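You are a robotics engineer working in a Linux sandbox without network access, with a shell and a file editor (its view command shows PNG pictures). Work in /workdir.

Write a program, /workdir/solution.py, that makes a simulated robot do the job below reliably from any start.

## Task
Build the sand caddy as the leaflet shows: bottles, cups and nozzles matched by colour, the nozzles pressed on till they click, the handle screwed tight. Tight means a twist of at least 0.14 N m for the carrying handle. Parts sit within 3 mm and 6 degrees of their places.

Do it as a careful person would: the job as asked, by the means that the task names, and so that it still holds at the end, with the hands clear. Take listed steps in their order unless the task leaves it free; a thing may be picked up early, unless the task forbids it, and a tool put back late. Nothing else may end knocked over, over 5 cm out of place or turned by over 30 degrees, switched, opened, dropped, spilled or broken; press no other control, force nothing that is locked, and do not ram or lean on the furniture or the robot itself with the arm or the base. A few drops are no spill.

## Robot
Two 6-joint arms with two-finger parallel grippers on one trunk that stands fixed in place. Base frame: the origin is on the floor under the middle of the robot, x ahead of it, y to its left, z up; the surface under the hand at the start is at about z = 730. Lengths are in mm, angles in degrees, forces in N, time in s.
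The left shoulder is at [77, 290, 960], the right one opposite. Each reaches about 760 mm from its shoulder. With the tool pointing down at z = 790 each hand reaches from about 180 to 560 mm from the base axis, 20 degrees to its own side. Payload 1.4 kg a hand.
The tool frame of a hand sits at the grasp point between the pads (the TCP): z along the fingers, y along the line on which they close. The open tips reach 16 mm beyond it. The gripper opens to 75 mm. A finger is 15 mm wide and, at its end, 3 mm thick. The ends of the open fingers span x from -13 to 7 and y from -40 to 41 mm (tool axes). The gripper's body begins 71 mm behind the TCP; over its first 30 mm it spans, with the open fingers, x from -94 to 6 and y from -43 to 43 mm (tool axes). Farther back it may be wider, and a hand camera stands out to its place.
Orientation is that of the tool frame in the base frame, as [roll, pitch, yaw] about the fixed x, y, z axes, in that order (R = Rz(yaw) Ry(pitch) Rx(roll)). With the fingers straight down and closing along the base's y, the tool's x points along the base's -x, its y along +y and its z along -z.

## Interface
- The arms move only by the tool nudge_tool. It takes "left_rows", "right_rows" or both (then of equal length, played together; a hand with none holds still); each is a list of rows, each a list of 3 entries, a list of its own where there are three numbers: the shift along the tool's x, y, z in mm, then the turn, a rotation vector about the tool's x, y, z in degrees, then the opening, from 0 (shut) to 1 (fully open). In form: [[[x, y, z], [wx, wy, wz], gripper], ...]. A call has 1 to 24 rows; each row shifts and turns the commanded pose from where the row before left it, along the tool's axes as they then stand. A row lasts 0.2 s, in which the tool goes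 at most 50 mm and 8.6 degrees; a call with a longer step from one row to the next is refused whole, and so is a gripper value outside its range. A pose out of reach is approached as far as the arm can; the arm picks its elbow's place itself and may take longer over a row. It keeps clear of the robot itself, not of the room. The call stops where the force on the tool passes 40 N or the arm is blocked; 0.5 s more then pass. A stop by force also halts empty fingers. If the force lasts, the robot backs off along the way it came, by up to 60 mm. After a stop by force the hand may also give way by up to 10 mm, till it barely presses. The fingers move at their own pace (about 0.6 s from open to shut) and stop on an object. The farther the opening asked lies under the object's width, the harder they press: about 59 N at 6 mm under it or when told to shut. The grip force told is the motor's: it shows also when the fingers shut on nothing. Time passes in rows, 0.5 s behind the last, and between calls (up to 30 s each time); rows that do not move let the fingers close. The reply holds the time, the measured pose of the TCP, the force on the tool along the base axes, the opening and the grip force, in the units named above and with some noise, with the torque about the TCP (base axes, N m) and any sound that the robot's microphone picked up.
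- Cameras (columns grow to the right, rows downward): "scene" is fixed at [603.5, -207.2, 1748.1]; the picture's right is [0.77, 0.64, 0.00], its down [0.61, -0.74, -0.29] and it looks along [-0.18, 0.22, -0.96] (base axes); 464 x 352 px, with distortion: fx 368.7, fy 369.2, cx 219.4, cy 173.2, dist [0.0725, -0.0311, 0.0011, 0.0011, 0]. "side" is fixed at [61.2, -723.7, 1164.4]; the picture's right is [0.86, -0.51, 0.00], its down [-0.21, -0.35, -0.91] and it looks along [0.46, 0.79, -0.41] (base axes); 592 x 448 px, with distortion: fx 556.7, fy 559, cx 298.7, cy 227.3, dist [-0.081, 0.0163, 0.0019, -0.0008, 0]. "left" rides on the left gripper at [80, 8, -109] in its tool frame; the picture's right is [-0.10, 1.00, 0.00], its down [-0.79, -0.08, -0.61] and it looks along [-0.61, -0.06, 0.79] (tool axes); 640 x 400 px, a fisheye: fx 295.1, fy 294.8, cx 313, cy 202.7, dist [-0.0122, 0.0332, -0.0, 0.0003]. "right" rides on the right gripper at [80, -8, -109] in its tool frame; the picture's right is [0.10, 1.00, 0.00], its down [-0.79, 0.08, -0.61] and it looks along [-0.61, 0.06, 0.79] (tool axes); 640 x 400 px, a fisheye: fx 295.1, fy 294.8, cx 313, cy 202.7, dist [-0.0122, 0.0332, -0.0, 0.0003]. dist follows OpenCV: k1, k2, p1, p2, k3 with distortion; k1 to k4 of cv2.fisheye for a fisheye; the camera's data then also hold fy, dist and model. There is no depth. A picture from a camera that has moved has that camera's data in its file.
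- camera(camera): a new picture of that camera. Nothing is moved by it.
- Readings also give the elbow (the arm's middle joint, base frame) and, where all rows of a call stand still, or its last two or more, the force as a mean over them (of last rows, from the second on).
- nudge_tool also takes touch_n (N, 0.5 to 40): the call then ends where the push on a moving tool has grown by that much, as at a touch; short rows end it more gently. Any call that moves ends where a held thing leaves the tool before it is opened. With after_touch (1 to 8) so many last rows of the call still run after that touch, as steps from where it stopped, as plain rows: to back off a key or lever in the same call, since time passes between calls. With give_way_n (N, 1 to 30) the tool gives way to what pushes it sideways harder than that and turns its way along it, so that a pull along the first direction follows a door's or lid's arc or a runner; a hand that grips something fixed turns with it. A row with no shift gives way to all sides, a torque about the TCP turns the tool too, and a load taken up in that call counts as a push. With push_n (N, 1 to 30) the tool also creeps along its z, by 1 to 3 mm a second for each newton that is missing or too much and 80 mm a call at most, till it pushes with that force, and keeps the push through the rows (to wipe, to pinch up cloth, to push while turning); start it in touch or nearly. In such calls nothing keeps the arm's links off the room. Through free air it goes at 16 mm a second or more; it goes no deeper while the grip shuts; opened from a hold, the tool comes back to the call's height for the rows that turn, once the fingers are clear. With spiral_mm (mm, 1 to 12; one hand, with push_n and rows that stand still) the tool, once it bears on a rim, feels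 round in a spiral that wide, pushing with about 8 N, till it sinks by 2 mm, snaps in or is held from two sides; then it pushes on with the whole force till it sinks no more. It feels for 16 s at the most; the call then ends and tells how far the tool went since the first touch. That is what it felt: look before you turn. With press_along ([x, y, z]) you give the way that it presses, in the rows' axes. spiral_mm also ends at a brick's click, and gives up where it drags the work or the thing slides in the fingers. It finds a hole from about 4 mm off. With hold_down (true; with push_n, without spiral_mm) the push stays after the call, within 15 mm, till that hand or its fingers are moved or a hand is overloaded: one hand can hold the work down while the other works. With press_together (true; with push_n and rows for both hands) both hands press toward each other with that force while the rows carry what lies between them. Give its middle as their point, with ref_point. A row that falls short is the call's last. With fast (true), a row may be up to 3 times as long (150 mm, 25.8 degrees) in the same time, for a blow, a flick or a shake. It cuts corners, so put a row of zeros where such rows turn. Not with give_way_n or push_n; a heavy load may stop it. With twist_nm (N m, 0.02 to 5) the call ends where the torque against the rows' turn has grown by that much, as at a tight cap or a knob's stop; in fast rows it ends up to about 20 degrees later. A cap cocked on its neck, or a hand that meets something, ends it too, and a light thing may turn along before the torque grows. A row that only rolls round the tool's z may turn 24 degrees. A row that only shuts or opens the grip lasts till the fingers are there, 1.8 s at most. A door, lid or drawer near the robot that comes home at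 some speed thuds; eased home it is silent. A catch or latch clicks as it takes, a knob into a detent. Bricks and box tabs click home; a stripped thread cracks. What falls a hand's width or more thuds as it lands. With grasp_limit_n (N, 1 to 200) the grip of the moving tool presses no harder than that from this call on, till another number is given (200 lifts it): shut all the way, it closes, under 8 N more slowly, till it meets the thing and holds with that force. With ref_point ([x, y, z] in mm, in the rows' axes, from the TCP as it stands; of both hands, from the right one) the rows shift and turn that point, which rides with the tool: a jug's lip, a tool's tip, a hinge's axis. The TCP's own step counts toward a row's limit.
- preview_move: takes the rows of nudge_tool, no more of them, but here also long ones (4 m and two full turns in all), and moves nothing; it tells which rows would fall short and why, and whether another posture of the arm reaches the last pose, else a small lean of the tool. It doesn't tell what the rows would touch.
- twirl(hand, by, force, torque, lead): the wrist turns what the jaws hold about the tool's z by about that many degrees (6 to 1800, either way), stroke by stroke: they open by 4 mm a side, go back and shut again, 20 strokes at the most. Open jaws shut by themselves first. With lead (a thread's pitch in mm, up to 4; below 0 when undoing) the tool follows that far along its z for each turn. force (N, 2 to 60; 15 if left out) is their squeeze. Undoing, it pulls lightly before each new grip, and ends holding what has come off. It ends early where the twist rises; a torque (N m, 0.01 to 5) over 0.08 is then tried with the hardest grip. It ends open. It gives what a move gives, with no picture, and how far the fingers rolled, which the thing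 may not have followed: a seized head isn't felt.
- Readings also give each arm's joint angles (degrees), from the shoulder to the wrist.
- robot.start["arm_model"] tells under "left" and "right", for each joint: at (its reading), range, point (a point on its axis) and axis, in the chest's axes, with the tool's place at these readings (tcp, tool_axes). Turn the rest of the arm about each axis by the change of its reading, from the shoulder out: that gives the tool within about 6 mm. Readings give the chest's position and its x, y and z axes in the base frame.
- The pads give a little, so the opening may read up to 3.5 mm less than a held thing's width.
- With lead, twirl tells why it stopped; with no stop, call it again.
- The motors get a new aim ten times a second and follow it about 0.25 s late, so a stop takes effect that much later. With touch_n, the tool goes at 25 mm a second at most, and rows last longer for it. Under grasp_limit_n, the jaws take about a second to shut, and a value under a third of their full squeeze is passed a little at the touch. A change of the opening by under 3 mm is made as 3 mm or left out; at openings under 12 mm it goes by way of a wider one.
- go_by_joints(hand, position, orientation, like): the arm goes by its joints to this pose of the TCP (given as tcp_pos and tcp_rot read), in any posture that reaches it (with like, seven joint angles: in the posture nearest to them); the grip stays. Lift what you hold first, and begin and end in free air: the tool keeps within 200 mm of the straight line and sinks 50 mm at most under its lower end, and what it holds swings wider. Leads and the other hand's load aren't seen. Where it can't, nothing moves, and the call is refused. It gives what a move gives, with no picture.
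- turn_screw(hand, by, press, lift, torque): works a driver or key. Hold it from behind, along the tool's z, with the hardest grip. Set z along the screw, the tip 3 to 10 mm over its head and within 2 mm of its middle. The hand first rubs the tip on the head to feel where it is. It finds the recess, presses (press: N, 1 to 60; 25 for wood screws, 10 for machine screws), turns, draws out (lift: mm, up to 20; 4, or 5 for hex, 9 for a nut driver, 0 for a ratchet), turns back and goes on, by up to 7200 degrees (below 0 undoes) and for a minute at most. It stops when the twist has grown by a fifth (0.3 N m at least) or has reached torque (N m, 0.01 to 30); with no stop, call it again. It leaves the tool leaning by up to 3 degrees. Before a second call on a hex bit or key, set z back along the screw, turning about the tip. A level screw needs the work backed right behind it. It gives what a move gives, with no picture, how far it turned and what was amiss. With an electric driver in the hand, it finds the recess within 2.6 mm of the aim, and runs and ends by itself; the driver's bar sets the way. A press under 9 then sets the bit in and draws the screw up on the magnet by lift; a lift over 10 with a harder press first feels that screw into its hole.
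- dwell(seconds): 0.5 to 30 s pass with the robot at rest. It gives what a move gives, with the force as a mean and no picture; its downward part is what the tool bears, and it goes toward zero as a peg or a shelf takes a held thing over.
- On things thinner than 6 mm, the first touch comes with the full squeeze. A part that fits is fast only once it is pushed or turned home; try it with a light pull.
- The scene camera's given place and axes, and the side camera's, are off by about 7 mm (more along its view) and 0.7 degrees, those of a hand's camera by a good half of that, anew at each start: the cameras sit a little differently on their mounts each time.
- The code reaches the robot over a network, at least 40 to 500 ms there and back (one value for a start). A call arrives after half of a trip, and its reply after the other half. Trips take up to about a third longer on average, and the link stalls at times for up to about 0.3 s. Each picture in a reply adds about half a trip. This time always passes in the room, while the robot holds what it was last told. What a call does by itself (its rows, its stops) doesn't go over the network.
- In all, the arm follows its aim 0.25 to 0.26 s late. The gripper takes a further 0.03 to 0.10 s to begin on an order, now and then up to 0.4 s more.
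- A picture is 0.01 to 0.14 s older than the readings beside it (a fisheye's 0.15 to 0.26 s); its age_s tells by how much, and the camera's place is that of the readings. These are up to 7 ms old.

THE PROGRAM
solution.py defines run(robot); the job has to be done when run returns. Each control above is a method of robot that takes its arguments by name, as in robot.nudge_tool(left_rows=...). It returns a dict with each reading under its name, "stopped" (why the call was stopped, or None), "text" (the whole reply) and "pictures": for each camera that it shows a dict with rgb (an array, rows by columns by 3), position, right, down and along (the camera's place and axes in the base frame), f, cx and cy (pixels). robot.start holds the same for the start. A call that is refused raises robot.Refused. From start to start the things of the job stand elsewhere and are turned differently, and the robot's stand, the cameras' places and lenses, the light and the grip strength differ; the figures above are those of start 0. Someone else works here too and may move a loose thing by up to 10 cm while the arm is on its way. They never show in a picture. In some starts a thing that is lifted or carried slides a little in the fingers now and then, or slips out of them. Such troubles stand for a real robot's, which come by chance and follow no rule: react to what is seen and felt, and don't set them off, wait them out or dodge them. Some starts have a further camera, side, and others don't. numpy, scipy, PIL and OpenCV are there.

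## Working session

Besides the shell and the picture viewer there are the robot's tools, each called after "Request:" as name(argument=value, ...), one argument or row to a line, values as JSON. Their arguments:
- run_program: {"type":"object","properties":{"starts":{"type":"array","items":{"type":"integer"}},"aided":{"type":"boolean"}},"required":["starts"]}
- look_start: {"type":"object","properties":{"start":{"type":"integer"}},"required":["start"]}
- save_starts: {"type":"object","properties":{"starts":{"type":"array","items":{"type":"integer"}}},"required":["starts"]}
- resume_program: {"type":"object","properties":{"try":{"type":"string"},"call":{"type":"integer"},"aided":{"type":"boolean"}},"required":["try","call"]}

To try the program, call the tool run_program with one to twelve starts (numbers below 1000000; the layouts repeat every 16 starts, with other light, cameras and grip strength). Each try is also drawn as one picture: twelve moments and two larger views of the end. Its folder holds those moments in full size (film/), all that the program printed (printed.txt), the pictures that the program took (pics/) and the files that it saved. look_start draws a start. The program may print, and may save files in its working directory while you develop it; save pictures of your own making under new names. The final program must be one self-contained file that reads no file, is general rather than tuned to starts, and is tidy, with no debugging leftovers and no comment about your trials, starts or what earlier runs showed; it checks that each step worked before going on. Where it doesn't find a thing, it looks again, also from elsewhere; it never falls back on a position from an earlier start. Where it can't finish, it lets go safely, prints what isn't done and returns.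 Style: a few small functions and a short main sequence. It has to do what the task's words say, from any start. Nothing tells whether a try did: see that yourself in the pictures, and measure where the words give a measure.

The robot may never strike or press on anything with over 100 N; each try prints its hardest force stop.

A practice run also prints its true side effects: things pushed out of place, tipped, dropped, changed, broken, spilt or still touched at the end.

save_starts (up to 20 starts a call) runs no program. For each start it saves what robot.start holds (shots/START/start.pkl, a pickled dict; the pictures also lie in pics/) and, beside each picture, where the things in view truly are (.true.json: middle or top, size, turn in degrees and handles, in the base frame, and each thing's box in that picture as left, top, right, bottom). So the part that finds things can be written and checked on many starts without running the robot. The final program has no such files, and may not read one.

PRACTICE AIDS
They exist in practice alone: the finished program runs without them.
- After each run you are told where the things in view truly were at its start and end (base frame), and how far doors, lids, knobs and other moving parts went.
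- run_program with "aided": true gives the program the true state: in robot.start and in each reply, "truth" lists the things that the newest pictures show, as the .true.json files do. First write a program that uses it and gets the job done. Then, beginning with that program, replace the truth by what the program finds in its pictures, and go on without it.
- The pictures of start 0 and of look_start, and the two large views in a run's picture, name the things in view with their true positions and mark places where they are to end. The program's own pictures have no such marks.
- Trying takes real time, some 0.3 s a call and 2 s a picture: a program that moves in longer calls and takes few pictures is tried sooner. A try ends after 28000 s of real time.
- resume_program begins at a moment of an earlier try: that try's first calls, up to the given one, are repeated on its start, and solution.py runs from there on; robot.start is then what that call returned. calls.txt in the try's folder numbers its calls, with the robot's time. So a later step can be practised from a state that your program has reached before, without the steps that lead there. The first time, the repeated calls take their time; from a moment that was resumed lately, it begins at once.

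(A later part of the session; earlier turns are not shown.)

```bash
cd /workdir && ls && wc -l src/*.py core.py && cat src/c_arm.py
```

```text
__pycache__
build.py
cal0.pkl
cal1.pkl
cal_004_start12.pkl
cal_004_start8.pkl
chaos.py
core.py
dev.py
dev.txt
devlib.py
dump.py
e1.py
e2.py
edit.py
exp1.py
exp10.py
exp11.py
exp12.py
exp14.py
exp2.py
exp3.py
exp4.py
exp5.py
exp6.py
exp7.py
exp8.py
exp9.py
finger.pkl
full.py
geo.py
kin.py
mont.py
mover.py
offline.py
peek.py
pics
runs
shots
solution.py
solution_full_stub.py
src
src_v1
src_v2
src_v3
start0
t1.py
t10.py
t11.py
t12.py
t13.py
t14.py
t15.py
t16.py
t17.py
t18.py
t19.py
t2.py
t20.py
t21.py
t22.py
t23.py
t24.py
t25.py
t26.py
t27.py
t28.py
t29.py
t3.py
t30.py
t31.py
t32.py
t33.py
t34.py
t35.py
t35b.py
t35c.py
t36.py
t37.py
t4.py
t40.py
t41.py
t42.py
t43.py
t44.py
t45.py
t46.py
t5.py
t6.py
t7.py
t8.py
t9.py
vis0.py
vis1.py
   208 src/a_geometry.py
   224 src/b_vision.py
   222 src/c_arm.py
   189 src/d_scene.py
   198 src/e_handling.py
   288 src/f_task.py
  1329 core.py
  2658 total
# ---------------------------------------------------------------- the arms

JOINTS = [0, 1, 3, 4, 5, 6]
FRICTION = np.array([0.27, 0.8, 0.65, 0.5, 0.45, 0.38])  # how far a moving joint trails its command
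STIFFNESS = np.radians([80, 80, 80, 11, 11, 11])  # N m for a degree of trailing
PLAY = np.array([0.15, 0, 0, 0, 0.08, 0.08])  # how far a link trails its motor
# an arm's unknown errors: its base's pose, its joints' zeros, its sag, its hand's pose, and the hand's passing error
BASE, ZEROS, SAG, HAND, PASSING = slice(0, 6), slice(6, 12), slice(12, 15), slice(15, 21), slice(21, 27)
ERROR_SPREAD = np.array([15, 15, 4, 0.6, 0.8, 3, 0.1, 0.8, 0.8, 3, 2, 1.5, 0.3, 0.2, 0.3,
                         0.7, 0.5, 0.7, 0.2, 0.25, 0.2, 0.4, 0.5, 0.4, 0.1, 0.1, 0.1])
GIVE = 0.15  # mm that the hand gives, unread, for a newton
ELBOW_BEND = 38  # the least bend at which the elbow still steers well
STAND_FRONT, STAND_TOP, BASE_RADIUS = 168, 900, 70  # the hand has to stay before or above the robot's stand, off its base
TRAYS_FRONT, TRAYS_TOP = 345, TABLE + 19  # and, but for its fingers, before or above the trays
# the hand's rails, motor, camera and camera boom
HAND_BULK = np.vstack([block((-94, -75, -95), (8, 75, -62)), block((-90, -45, -240), (0, 45, -95), 25),
                       block((62, -26, -128), (98, 26, -92)), block((0, -10, -130), (62, 10, -110))])


class Arm:
    """One arm: its kinematics, its calibration against the pictures, and its moves."""

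    def __init__(self, robot, side, things):
        self.robot, self.side, self.things = robot, side, things
        start, model = robot.start, robot.start["arm_model"][side]
        chest = pose(Rotation.from_matrix(np.transpose(start["chest axes"])).as_matrix(), start["chest position"])
        self.zero, self.limits = np.array(model["at"])[JOINTS], np.array(model["range"])[JOINTS]
        self.points = apply(chest, model["point"])[JOINTS]
        self.axes = np.array(model["axis"])[JOINTS] @ chest[:3, :3].T
        self.axes /= norm(self.axes, axis=1, keepdims=True)
        self.home = chest @ pose(Rotation.from_matrix(np.transpose(model["tool_axes"])).as_matrix(), model["tcp"])
        self.base = self.points[0]
        self.errors, self.doubt = np.zeros(len(ERROR_SPREAD)), np.diag(ERROR_SPREAD ** 2)
        self.motors = self.links = self.zero
        self.trim, self.clicked, self.other, self.views_taken = np.zeros(6), False, None, 0
        self.read(start)
        self.command, self.grip = self.motors, 1.0
        camera = start["pictures"][side]
        axes = Rotation.from_matrix(np.transpose([camera["right"], camera["down"], camera["along"]])).as_matrix()
        self.mount = inv(self.chain(self.motors)[0]) @ pose(axes, camera["position"])

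    def chain(self, angles):
        """The tool's pose at these joint angles, with each joint's axis and point."""
        link, axes, points = np.eye(4), [], []
        for axis, point, angle in zip(self.axes, self.points, angles - self.zero):
            axes.append(link[:3, :3] @ axis)
            points.append(apply(link, point))
            turn = pose(axis * angle)
            turn[:3, 3] = point - turn[:3, :3] @ point
            link = link @ turn
        return link @ self.home, np.array(axes), np.array(points)

    def jacobian(self, angles):
        """The tool's shift (mm) and turn for a radian of each joint."""
        tool, axes, points = self.chain(angles)
        return np.vstack([np.cross(axes, tool[:3, 3] - points).T, axes.T])

    def true(self, links, errors=None):
        """Where the hand truly is when its links are at these angles."""
        errors = self.errors if errors is None else errors
        upper, fore, wrist = np.radians(np.cumsum(links[1:4]))
        sag = np.r_[0, errors[SAG] * [np.sin(upper), np.sin(fore), np.sin(wrist)], 0, 0]
        stand = pose(errors[BASE][3:], self.base + errors[BASE][:3]) @ pose(at=-self.base)
        return stand @ self.chain(links + errors[ZEROS] + sag)[0] @ step(errors[HAND] + errors[PASSING])

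    @property
    def pose(self):
        return self.true(self.links)

    @property
    def load(self):
        return next((thing for thing in self.things if thing.carrier is self), None)

    def grips(self, thing):
        return abs(self.opening - thing.width) < 5

    def solve(self, goal, near=None, model=None):
        """The joint angles that put the hand at a pose, or None."""
        angles, weights = self.links if near is None else near, np.array([1, 1, 1, 200, 200, 200])
        for _ in range(30):
            tool = (model or self.true)(angles)
            miss = np.r_[goal[:3, 3] - tool[:3, 3], np.radians(change(goal @ inv(tool))[3:])] * weights
            if np.abs(miss).max() < 0.02:
                return angles
            slopes = self.jacobian(angles) * weights[:, None]
            turn = np.degrees(np.linalg.solve(slopes.T @ slopes + 20 * np.eye(6), slopes.T @ miss))
            angles = np.clip(angles + turn * min(1, 25 / np.abs(turn).max()), *(self.limits + [2, -2]).T)
        return None

    def reaches(self, goal):
        angles = self.solve(goal)
        if angles is None or angles[2] < ELBOW_BEND:
            return False
        (x, _, z), read = apply(goal, HAND_BULK).T, apply(self.chain(angles)[0], HAND_BULK)
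        off_stand = (read[:, 0] > STAND_FRONT) | (read[:, 2] > STAND_TOP)
        off_base = norm((read - self.base)[:, :2], axis=1) > BASE_RADIUS
        return (off_stand & off_base & (z > np.where(x > TRAYS_FRONT, TRAYS_TOP, TABLE + 4))).all()

    def may_go(self, *goals):
        """Ask the robot whether it would go through some poses."""
        tools = [self.chain(angles)[0] for angles in (self.command, *map(self.solve, goals))]
        rows = [change(inv(here) @ there).tolist() for here, there in zip(tools, tools[1:])]
        reply = self.robot.preview_move(**{f"{self.side}_rows": [[row[:3], row[3:], self.grip] for row in rows]})
        return "fall short" not in reply["text"]

    def read(self, reply):
        side = self.side
        tool = pose(Rotation.from_euler("xyz", reply[f"{side}_tcp_rot"], degrees=True).as_matrix(), reply[f"{side}_tcp_pos"])
        rounded = np.array(reply[f"{side}_joint angles"])[JOINTS]
        exact = self.solve(tool, rounded, lambda angles: self.chain(angles)[0])
        self.motors = rounded if exact is None else exact
        self.links = np.clip(self.links, self.motors - PLAY, self.motors + PLAY)
        self.opening, self.squeeze = reply[f"{side}_opening"], reply[f"{side}_grasp_force"]
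        self.force, self.torque = np.array(reply[f"{side}_wrist_force"]), np.array(reply[f"{side}_torque"])
        self.clicked |= "snap" in reply["text"] or "click" in reply["text"]

    def send(self, commands, rest=2, **options):
        """Play joint commands, one a row, and then rest for some rows. Tells whether they ran without a stop."""
        tools, rows = [self.chain(angles)[0] for angles in [self.command, *commands]], []
        for here, there in zip(tools, tools[1:]):
            whole = change(inv(here) @ there)
            count = int(max(norm(whole[:3]) / 48, norm(whole[3:]) / 8.4)) + 1
            for index in range(count):
                row = change(inv(between(here, there, index / count)) @ between(here, there, (index + 1) / count))
                rows.append([row[:3].tolist(), row[3:].tolist(), self.grip])
        rows += [[[0, 0, 0], [0, 0, 0], self.grip]] * rest
        for first in range(0, len(rows), 24):
            reply = self.robot.nudge_tool(**{f"{self.side}_rows": rows[first:first + 24]}, **options)
            self.read(reply)
            stopped = reply["stopped"] or "out of reach" in reply["text"]
            if stopped:
                self.anchor()
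                break
        else:
            self.command = commands[-1] if commands else self.command
        if self.load and not self.grips(self.load):
            raise Failure(f"the {self.load.name} has slipped out of the fingers")
        return not stopped

    def anchor(self):
        """Command the pose that the arm is in: that takes all push out of it, and makes its command known."""
        tool, self.command = self.chain(self.motors)[0], self.motors
        angles = Rotation.from_matrix(tool[:3, :3]).as_euler("xyz", degrees=True)
        with suppress(self.robot.Refused):
            self.read(self.robot.go_by_joints(hand=self.side, position=tool[:3, 3].tolist(), orientation=angles.tolist()))

    def follow(self, path, rest=2, **options):
        """Take the hand through true poses, one a row, each joint led by as much as its friction holds it back."""
        links, commands = self.links, []
        lead = np.clip(self.command - links - self.trim, -1.5 * FRICTION - PLAY, 1.5 * FRICTION + PLAY)
        for goal in path:
            ahead = self.solve(goal, links)
            if ahead is None:
                raise Failure(f"the {self.side} hand can't reach {goal[:3, 3].round()}")
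            lead = lead + (np.sign(ahead - links) * (FRICTION + PLAY) - lead) * (1 - np.exp(-np.abs(ahead - links) / 0.7))
            self.trim = self.trim * np.exp(-norm(ahead - links) / 25)
            commands.append(ahead + lead + self.trim)
            links = ahead
        return self.send(commands, rest, **options)

    def lead_for(self, force, point):
        """How far the command must lead the joints to press with a force at a point (in the tool's frame)."""
        here = apply(self.pose, point)
        slopes = np.array([apply(self.true(self.links + 0.1 * unit), point) - here for unit in np.eye(6)]) / np.radians(0.1)
        return slopes @ force / 1000 / STIFFNESS

    def glide(self, *goals, pace=30, rest=2, **options):
        """Move in straight lines through true poses, at so many mm a row."""
        path = [self.pose]
        for goal in goals:
            start, whole = path[-1], change(inv(path[-1]) @ goal)
            count = int(max(norm(whole[:3]) / pace, norm(whole[3:]) / 6.5)) + 1
            path += [between(start, goal, (index + 1) / count) for index in range(count)]
        return self.follow(path[1:], rest, **options)

    def settle(self, goal, point=(0, 0, 0), within=1.5):
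        """Correct till a point (in the tool's frame) is that near to where the goal pose has it, trimming joints that hang."""
        for _ in range(4):
            if norm((apply(self.pose, point) - apply(goal, point)) * [1, 1, 0.6]) > within:
                before = self.solve(goal) - self.links
                self.glide(goal, pace=12, rest=1)
                miss = self.solve(goal) - self.links
                self.trim = self.trim + np.clip(0.5 * miss, -0.4, 0.4) * (miss * before > 0.6 * before ** 2)

    def set_opening(self, width, **options):
        self.grip = float(np.clip(width / 75, 0, 1))
        self.send([], rest=2, **options)

    def picture(self):
        """A picture from the hand's camera, once the arm has come to rest."""
        for _ in range(5):
            before = self.pose
            self.send([], rest=1)
            if norm(change(inv(before) @ self.pose)) < 1:
                break
        picture = Picture(self.robot.camera(camera=self.side)["pictures"][self.side])
        picture.hide_gripper(inv(self.mount), self.opening)
        return picture

    def bearing(self, point):
        return np.degrees(np.arctan2(point[1] - self.base[1], point[0] - self.base[0]))

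    def within_reach(self, goal):
        """The pose, moved toward the arm's base, up, or away from the base as far as it has to be."""
        inward = (self.base - goal[:3, 3]) * [1, 1, 0]
        for distance in range(0, 200, 8):
            for way in (inward / norm(inward), UP, -inward / norm(inward)):
                if self.reaches(shifted(goal, way * distance)):
                    return shifted(goal, way * distance)
        raise Failure(f"the {self.side} hand can't get near {goal[:3, 3].round()}")

    def calibrate_mount(self):
        for attempt in range(3):
            picture = Picture((self.robot.camera(camera=self.side) if attempt else self.robot.start)["pictures"][self.side])
            mount, match = find_mount(picture, self.mount, self.opening)
            if match > 0.6:
                self.mount = mount
                return
            self.glide(shifted(self.pose, (-15, 0, 15)))
        raise Failure(f"the {self.side} camera doesn't show its fingers")
```

```bash
cd /workdir && cat src/f_task.py && cat mover.py
```

```text
# ---------------------------------------------------------------- the job

WORK_X = 310  # where both arms reach all of the foot
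UPRIGHT_WRIST = 10.4  # the tilt that puts the wrist right above the grasp point
TIGHT = 0.17  # N m over the twist of the freely turning handle


def find_foot(arm, foot):
    """Place the foot, looking from one place after another."""
    known = [] if foot.place is None else [foot.place[:2, 3]]
    for point in (*known, (470, 0), (330, 0), (470, 140), (470, -140)):
        travel(arm, view(arm, point, 230, 10), TABLE + 230)
        picture = arm.picture()
        for guess in (*(guess_foot(arm, picture, height) for height in (24, 50, 92)), foot.place):
            if guess is not None and Sighting(arm, picture, {foot: FOOT_ROUGH}, FAR, guess).accept():
                return
    raise Failure("the foot is nowhere to be seen")


def calibrate(arm, foot):
    """Learn the arm's errors from views of the foot, which also gives both arms one frame."""
    known = foot.place
    find_foot(arm, foot)
    if norm((foot.place - known)[:3, 3]) < 60 and abs(change(known @ inv(foot.place))[5]) < 10:
        stand = pose(at=-arm.base) @ known @ inv(foot.place) @ pose(at=arm.base)
        arm.errors[BASE] = change(stand @ step(arm.errors[BASE]))
        foot.put(known)
    for height, tilt, turn in ((130, 15, 35), (90, 30, 0), (130, 15, -35), (200, 5, 0)):
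        travel(arm, view(arm, foot.place[:3, 3], height, tilt, turn))
        if not look(arm, {foot: STILL}, FAR):
            find_foot(arm, foot)


def astray(arm, foot):
    """Whether the foot is off its berth and still bare: loaded, it can't be taken by its collar."""
    return norm(foot.place[:3, 3] - foot.berth) > 25 and all(thing.carrier is not foot for thing in arm.things)


def drag(arm, foot):
    """Slide the gripped foot toward its berth, as far as the hand can go and keeps hold of it, and let it go."""
    foot.put(foot.pose, arm)
    grasp, start = arm.pose, foot.pose[:3, 3]
    with suppress(Failure):
        for count in range(24):
            way, come = (foot.berth - foot.pose[:3, 3]) * [1, 1, 0], (foot.pose[:3, 3] - start) * [1, 1, 0]
            ahead = shifted(grasp, come + way * min(1, (18 if count < 5 else 30) / norm(way)))
            if norm(way) < 8 or not (arm.reaches(ahead) and arm.may_go(ahead)):
                break
            lead = arm.command - arm.links
            arm.send([arm.solve(between(arm.pose, ahead, part)) + lead for part in (0.5, 1)], rest=1)
    arm.anchor()
    foot.put(pose((0, 0, heading_of(foot.pose)), (*foot.pose[:2, 3], TABLE)))
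    if arm.grips(foot):
        arm.set_opening(foot.width + 14)


def draw_near(arm, foot):
    """Take the foot by the collar of its stud and bring it to its berth, where both arms can work on it."""
    for _ in range(6):
        if not astray(arm, foot):
            return
        middle = foot.place[:3, 3]
        collar, back = middle + UP * (COLLAR_TOP - 1), pose(at=(0, 0, -12))
        options = [(0.2 * abs(tilt - 15) + 0.1 * abs(turn), pointing(arm.bearing(middle) + turn, tilt, collar) @ back)
                   for tilt in range(-20, 45, 5) for turn in (0, 35, -35, 70, -70)]
        grasp = clearest(arm, options, foot, 30, foot)
        arm.grip = (foot.width + 14) / 75
        travel(arm, shifted(grasp, UP * 30))
        if look(arm, {foot: FOOT_RESTING}):
            grasp = shifted(grasp, foot.place[:3, 3] - middle)
            arm.glide(grasp, pace=12)
            arm.settle(grasp)
            arm.set_opening(0)
            drag(arm, foot)
            arm.glide(arm.within_reach(shifted(arm.pose, UP * 60)))
        find_foot(arm, foot)
    raise Failure("the foot could not be drawn near")


def set_up(left, right, foot):
    """Calibrate both arms and bring the foot within their reach."""
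    for arm in (right, left):
        arm.anchor()
        arm.calibrate_mount()
        park(arm)
    find_foot(left, foot)
    near = min(left, right, key=lambda arm: norm(arm.base - foot.place[:3, 3]))
    calibrate(near, foot)
    foot.berth = np.array([WORK_X, np.clip(0.55 * foot.place[1, 3], -55, 55), TABLE])  # clear of both trays
    draw_near(near, foot)
    calibrate(near.other, foot)


def sees_both(arm, thing, foot):
    """Place the held thing, which may have slid in the fingers, and what it goes on by one picture."""
    picture, below = arm.picture(), {thing.base: SEATED, foot: FOOT_RESTING}
    sighting = Sighting(arm, picture, {thing: HELD, **below})
    if sighting.score < SEEN[thing.kind][1] + 0.3:
        pinched = pose(at=UP * PINCHED[thing.kind])
        slides = [(0, 0, 0), *np.diag([8, 8, 12]), *np.diag([-8, -8, -12])]
        guesses = [thing.place @ pinched @ pose((0, pitch, 0), (x, 0, z)) @ inv(pinched) for x, z, pitch in slides]
        slid = max((Sighting(arm, picture, {thing: SLID, **below}, FAR, guess) for guess in guesses), key=lambda fit: fit.support)
        sighting = slid if slid.support > 1.3 * sighting.support else sighting
    return sighting.sees(thing.base) and sighting.accept()


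def offer(arm, thing, foot):
    """Carry the held thing to just above its seat, checking both on the way. Returns the hand's heading."""
    for _ in range(3):
        options = [(0.05 * abs(turn), holding(thing, thing.seat, arm.bearing(thing.seat) + turn)) for turn in range(-100, 101, 20)]
        heading = heading_of(clearest(arm, options, thing, LIFT[thing.kind][1], thing.base))
        for height in (LIFT[thing.kind][1], thing.entry + 16):
            travel(arm, holding(thing, thing.seat + UP * height, heading))
            if not sees_both(arm, thing, foot):
                break
        else:
            return heading
        find_foot(arm, foot)
        if astray(arm, foot):
            raise Failure("the foot has been moved")
    raise Failure(f"the {thing.name} could not be brought to its place")


def lower(arm, thing, heading, aim):
    """Lower the held thing onto a point and let it bear there lightly. Returns how far below the point it has sunk."""
    bottom = thing.place[:3, 3]
    arm.glide(holding(thing, aim + UP * 5, heading), pace=5, rest=1)
    arm.settle(holding(thing, aim + UP * 4, heading), bottom, 1.2)
    arm.glide(holding(thing, aim - UP, heading), pace=2, rest=0)
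    arm.send([arm.command + arm.lead_for(-UP * force, bottom) for force in (2.5, 5)])
    return aim[2] - thing.pose[2, 3] - GIVE * arm.force[2]


def enter(arm, thing, foot):
    """Set the held thing into its seat. A touch on the rim tells what the camera can't: how far away the thing is."""
    for _ in range(3):
        heading = offer(arm, thing, foot)
        axes, rim = pose((0, 0, heading))[:3, :3], thing.seat + UP * thing.entry
        sunk = lower(arm, thing, heading, rim + axes @ (0, 5, 0))
        sight = (thing.pose - arm.pose @ arm.mount)[:3, 3]
        if abs(sunk) < 5:
            thing.put(shifted(thing.pose, sight * sunk / sight[2]), arm)
            for aside in ((0, 0, 0), (0, 0, 0), (1.3, 0, 0), (-1.3, 0, 0), (0, 1.3, 0), (0, -1.3, 0)):
                if lower(arm, thing, heading, rim + axes @ aside) > thing.entry / 6:
                    return heading
        arm.glide(shifted(arm.pose, UP * 15))
    raise Failure(f"the {thing.name} doesn't go in")


def slide_in(arm, thing, foot, short=0):
    """Enter the held thing and slide it down till it is at most so far short of its seat."""
    heading = enter(arm, thing, foot)
    arm.glide(holding(thing, thing.seat + UP * (short - 3), heading), pace=4)
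    if (thing.pose[:3, 3] - thing.seat)[2] > short + 3:
        arm.glide(holding(thing, thing.seat + UP * (thing.entry + 12), heading), pace=4)
        raise Failure(f"the {thing.name} doesn't slide down")


def leave(arm, thing, foot):
    """Let go of a part that is on, and see that it sits in its place."""
    let_go(arm, thing, thing.home, thing.base)
    for turn in (None, 25, -25):
        if turn:
            travel(arm, view(arm, thing.seat, thing.seat[2] - TABLE + thing.height + 45, 20, turn))
        sighting = Sighting(arm, arm.picture(), {thing: SEATED, foot: FOOT_RESTING})
        sighting.accept()
        if sighting.score > 0.8 * SEEN[thing.kind][1]:
            return
    thing.put(None)
    raise Failure(f"the {thing.name} isn't in its place")


def seat_bottle(arm, bottle, foot):
    slide_in(arm, bottle, foot)
    leave(arm, bottle, foot)


def press(arm, nozzle, heading):
    """Press the held nozzle down, harder and harder, and ease off. Tells whether it clicked."""
    arm.clicked = False
    for force in (10, 16, 21, 26, 30, 34):
        if not arm.clicked:
            arm.send([arm.links + arm.lead_for(-UP * force, nozzle.place[:3, 3])], rest=3)
    arm.glide(holding(nozzle, nozzle.seat, heading), pace=2)
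    return arm.clicked


def press_nozzle(arm, nozzle, foot):
    """Without a click the nozzle is taken higher up, lest the fingertips bear on the bottle, and pressed again."""
    heading = enter(arm, nozzle, foot)
    for _ in range(4):
        if press(arm, nozzle, heading):
            break
        nozzle.carrier, nozzle.place = nozzle.base, shifted(nozzle.home, UP * 2)
        arm.set_opening(nozzle.width + 7)
        if not grip(arm, nozzle, pose(arm.pose[:3, :3], apply(nozzle.pose, UP * (GRIP_HEIGHT["nozzle"] + 1)))):
            break
    leave(arm, nozzle, foot)
    if not arm.clicked:
        raise Failure(f"the {nozzle.name} doesn't click")


def swing(arm, point, turn):
    """Turn the hand about the vertical through a point, to a heading so far from the arm's bearing."""
    bearing = arm.bearing(point)
    now = (heading_of(arm.pose) - bearing + 180) % 360 - 180
    turns = np.linspace(now, turn, int(abs(turn - now) / 7.6) + 2)[1:]
    if not arm.follow([pointing(bearing + angle, UPRIGHT_WRIST, point) for angle in turns]):
        raise Failure("the hand was stopped in a stroke")
    return pointing(bearing + turn, UPRIGHT_WRIST, point)


def tighten(arm, handle):
    """Turn the handle, stroke by stroke, till its twist has risen. The grip is light enough to slip then."""
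    knob, twists = apply(handle.pose, UP * (GRIP_HEIGHT["handle"] - 3)), []
    for squeeze in [23] * 7 + [27] * 3:
        arm.set_opening(handle.width + SLACK)
        arm.settle(swing(arm, knob, 90))
        arm.set_opening(0, grasp_limit_n=squeeze)
        arm.send([], rest=3)
        for turn in (45, 0, -45, -90):
            swing(arm, knob - 2 * UP, turn)
            twists.append(arm.torque[2])
            if twists[-1] - np.median(twists) > TIGHT and arm.grips(handle):
                swing(arm, knob - 2 * UP, turn - 8)
                return True
    return False


def screw_handle(arm, handle, foot):
    slide_in(arm, handle, foot, THREAD)
    handle.carrier, handle.place = foot, shifted(handle.home, UP * THREAD / 2)
    tight = tighten(arm, handle)
    leave(arm, handle, foot)
    if not tight:
        raise Failure("the handle doesn't get tight")


def free_hand(arm):
    """Set down what the hand holds, and park it. If that is gone, it and its neighbours may have fallen over."""
    thing = arm.load
    with suppress(Failure):
        if thing and arm.grips(thing):
            set_down(arm, thing)
    if arm.load and not arm.grips(thing):
        thing.put(None)
        for part in arm.things:
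            part.upset = True
    with suppress(Failure):
        park(arm)


def put_on(arm, thing, foot):
    """Take a part and fix it in its place, beginning again after a mishap."""
    fix = {"bottle": seat_bottle, "nozzle": press_nozzle, "handle": screw_handle}[thing.kind]
    for _ in range(6):
        try:
            if thing.carrier is None:
                draw_near(nearer(arm, foot), foot)
            return fix(thing.carrier or take(arm, thing), thing, foot)
        except (Failure, arm.robot.Refused) as trouble:
            if thing.carrier is thing.base:
                raise
            print(f"Trying again: {trouble}")
            free_hand(thing.carrier or arm)
    raise Failure(f"the {thing.name} could not be put on")


def run(robot):
    foot, bottles, nozzles, handle = make_parts()
    parts = [*bottles, *nozzles, handle]
    left, right = (Arm(robot, side, [foot, *parts]) for side in ("left", "right"))
    left.other, right.other = right, left
    try:
        set_up(left, right, foot)
        search(right, *nozzles, handle)
        search(left, *bottles)
        for part in parts:
            put_on(left if part in bottles else right, part, foot)
        print("The sand caddy is built.")
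    except (Failure, robot.Refused) as trouble:
        missing = [part.name for part in parts if part.carrier is not part.base]
        print(f"Stopped: {trouble}. Not put on: {', '.join(missing) or 'nothing'}.")
    for arm in (left, right):
        with suppress(robot.Refused):
            free_hand(arm)
"""The first two parts; before them the foot is dragged away behind the program's back."""
from dev import *
import dev, copy
_put=core.put_on; PLAN={}
class Done(Exception): pass
def put_on(arm,thing,foot):
    if thing.name=='green bottle': raise Done
    if thing.name in PLAN:
        berth=foot.berth; foot.berth=berth+PLAN[thing.name]; old=foot.place
        log('MOVER away to',foot.berth)
        try: core.draw_near(nearer(arm,foot),foot)
        except Failure as f: log('MOVER failed',f)
        log('MOVER done; est',foot.place[:3,3],'true',arm.robot.true(foot)); foot.berth=berth; foot.place=old
    return _put(arm,thing,foot)
core.put_on=put_on
_draw=core.draw_near
def draw_near(arm,foot):
    if astray(arm,foot):
        log('DRAW call',arm.robot.n,arm.side,'from',foot.place[:3,3],'to',foot.berth,'true',arm.robot.true(foot)); _draw(arm,foot)
        log('DRAWN call',arm.robot.n,'at',foot.place[:3,3],'true',arm.robot.true(foot))
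core.draw_near=draw_near
_drag=core.drag
def drag(arm,foot):
    send=arm.send
    def spy(*a,**k):
        r=send(*a,**k); log('   drag call',arm.robot.n,'foot',foot.pose[:3,3],'tilt',round(180-lean_of(arm.pose)),'head',round(heading_of(arm.pose)),'F',arm.force,'lead mm',arm.chain(arm.command)[0][:3,3]-arm.chain(arm.motors)[0][:3,3]); return r
    arm.send=spy
    try: _drag(arm,foot)
    finally: del arm.send
core.drag=drag
def run(robot):
    k=int(abs(robot.start['left_tcp_pos'][0])*10)%4
    PLAN['purple bottle']=np.array([[-85,10,0],[-80,-55,0],[-75,60,0],[-20,-95,0]][k],float)
    log('PLAN',PLAN)
    try: core.run(Spy(robot))
    except Done: pass
```

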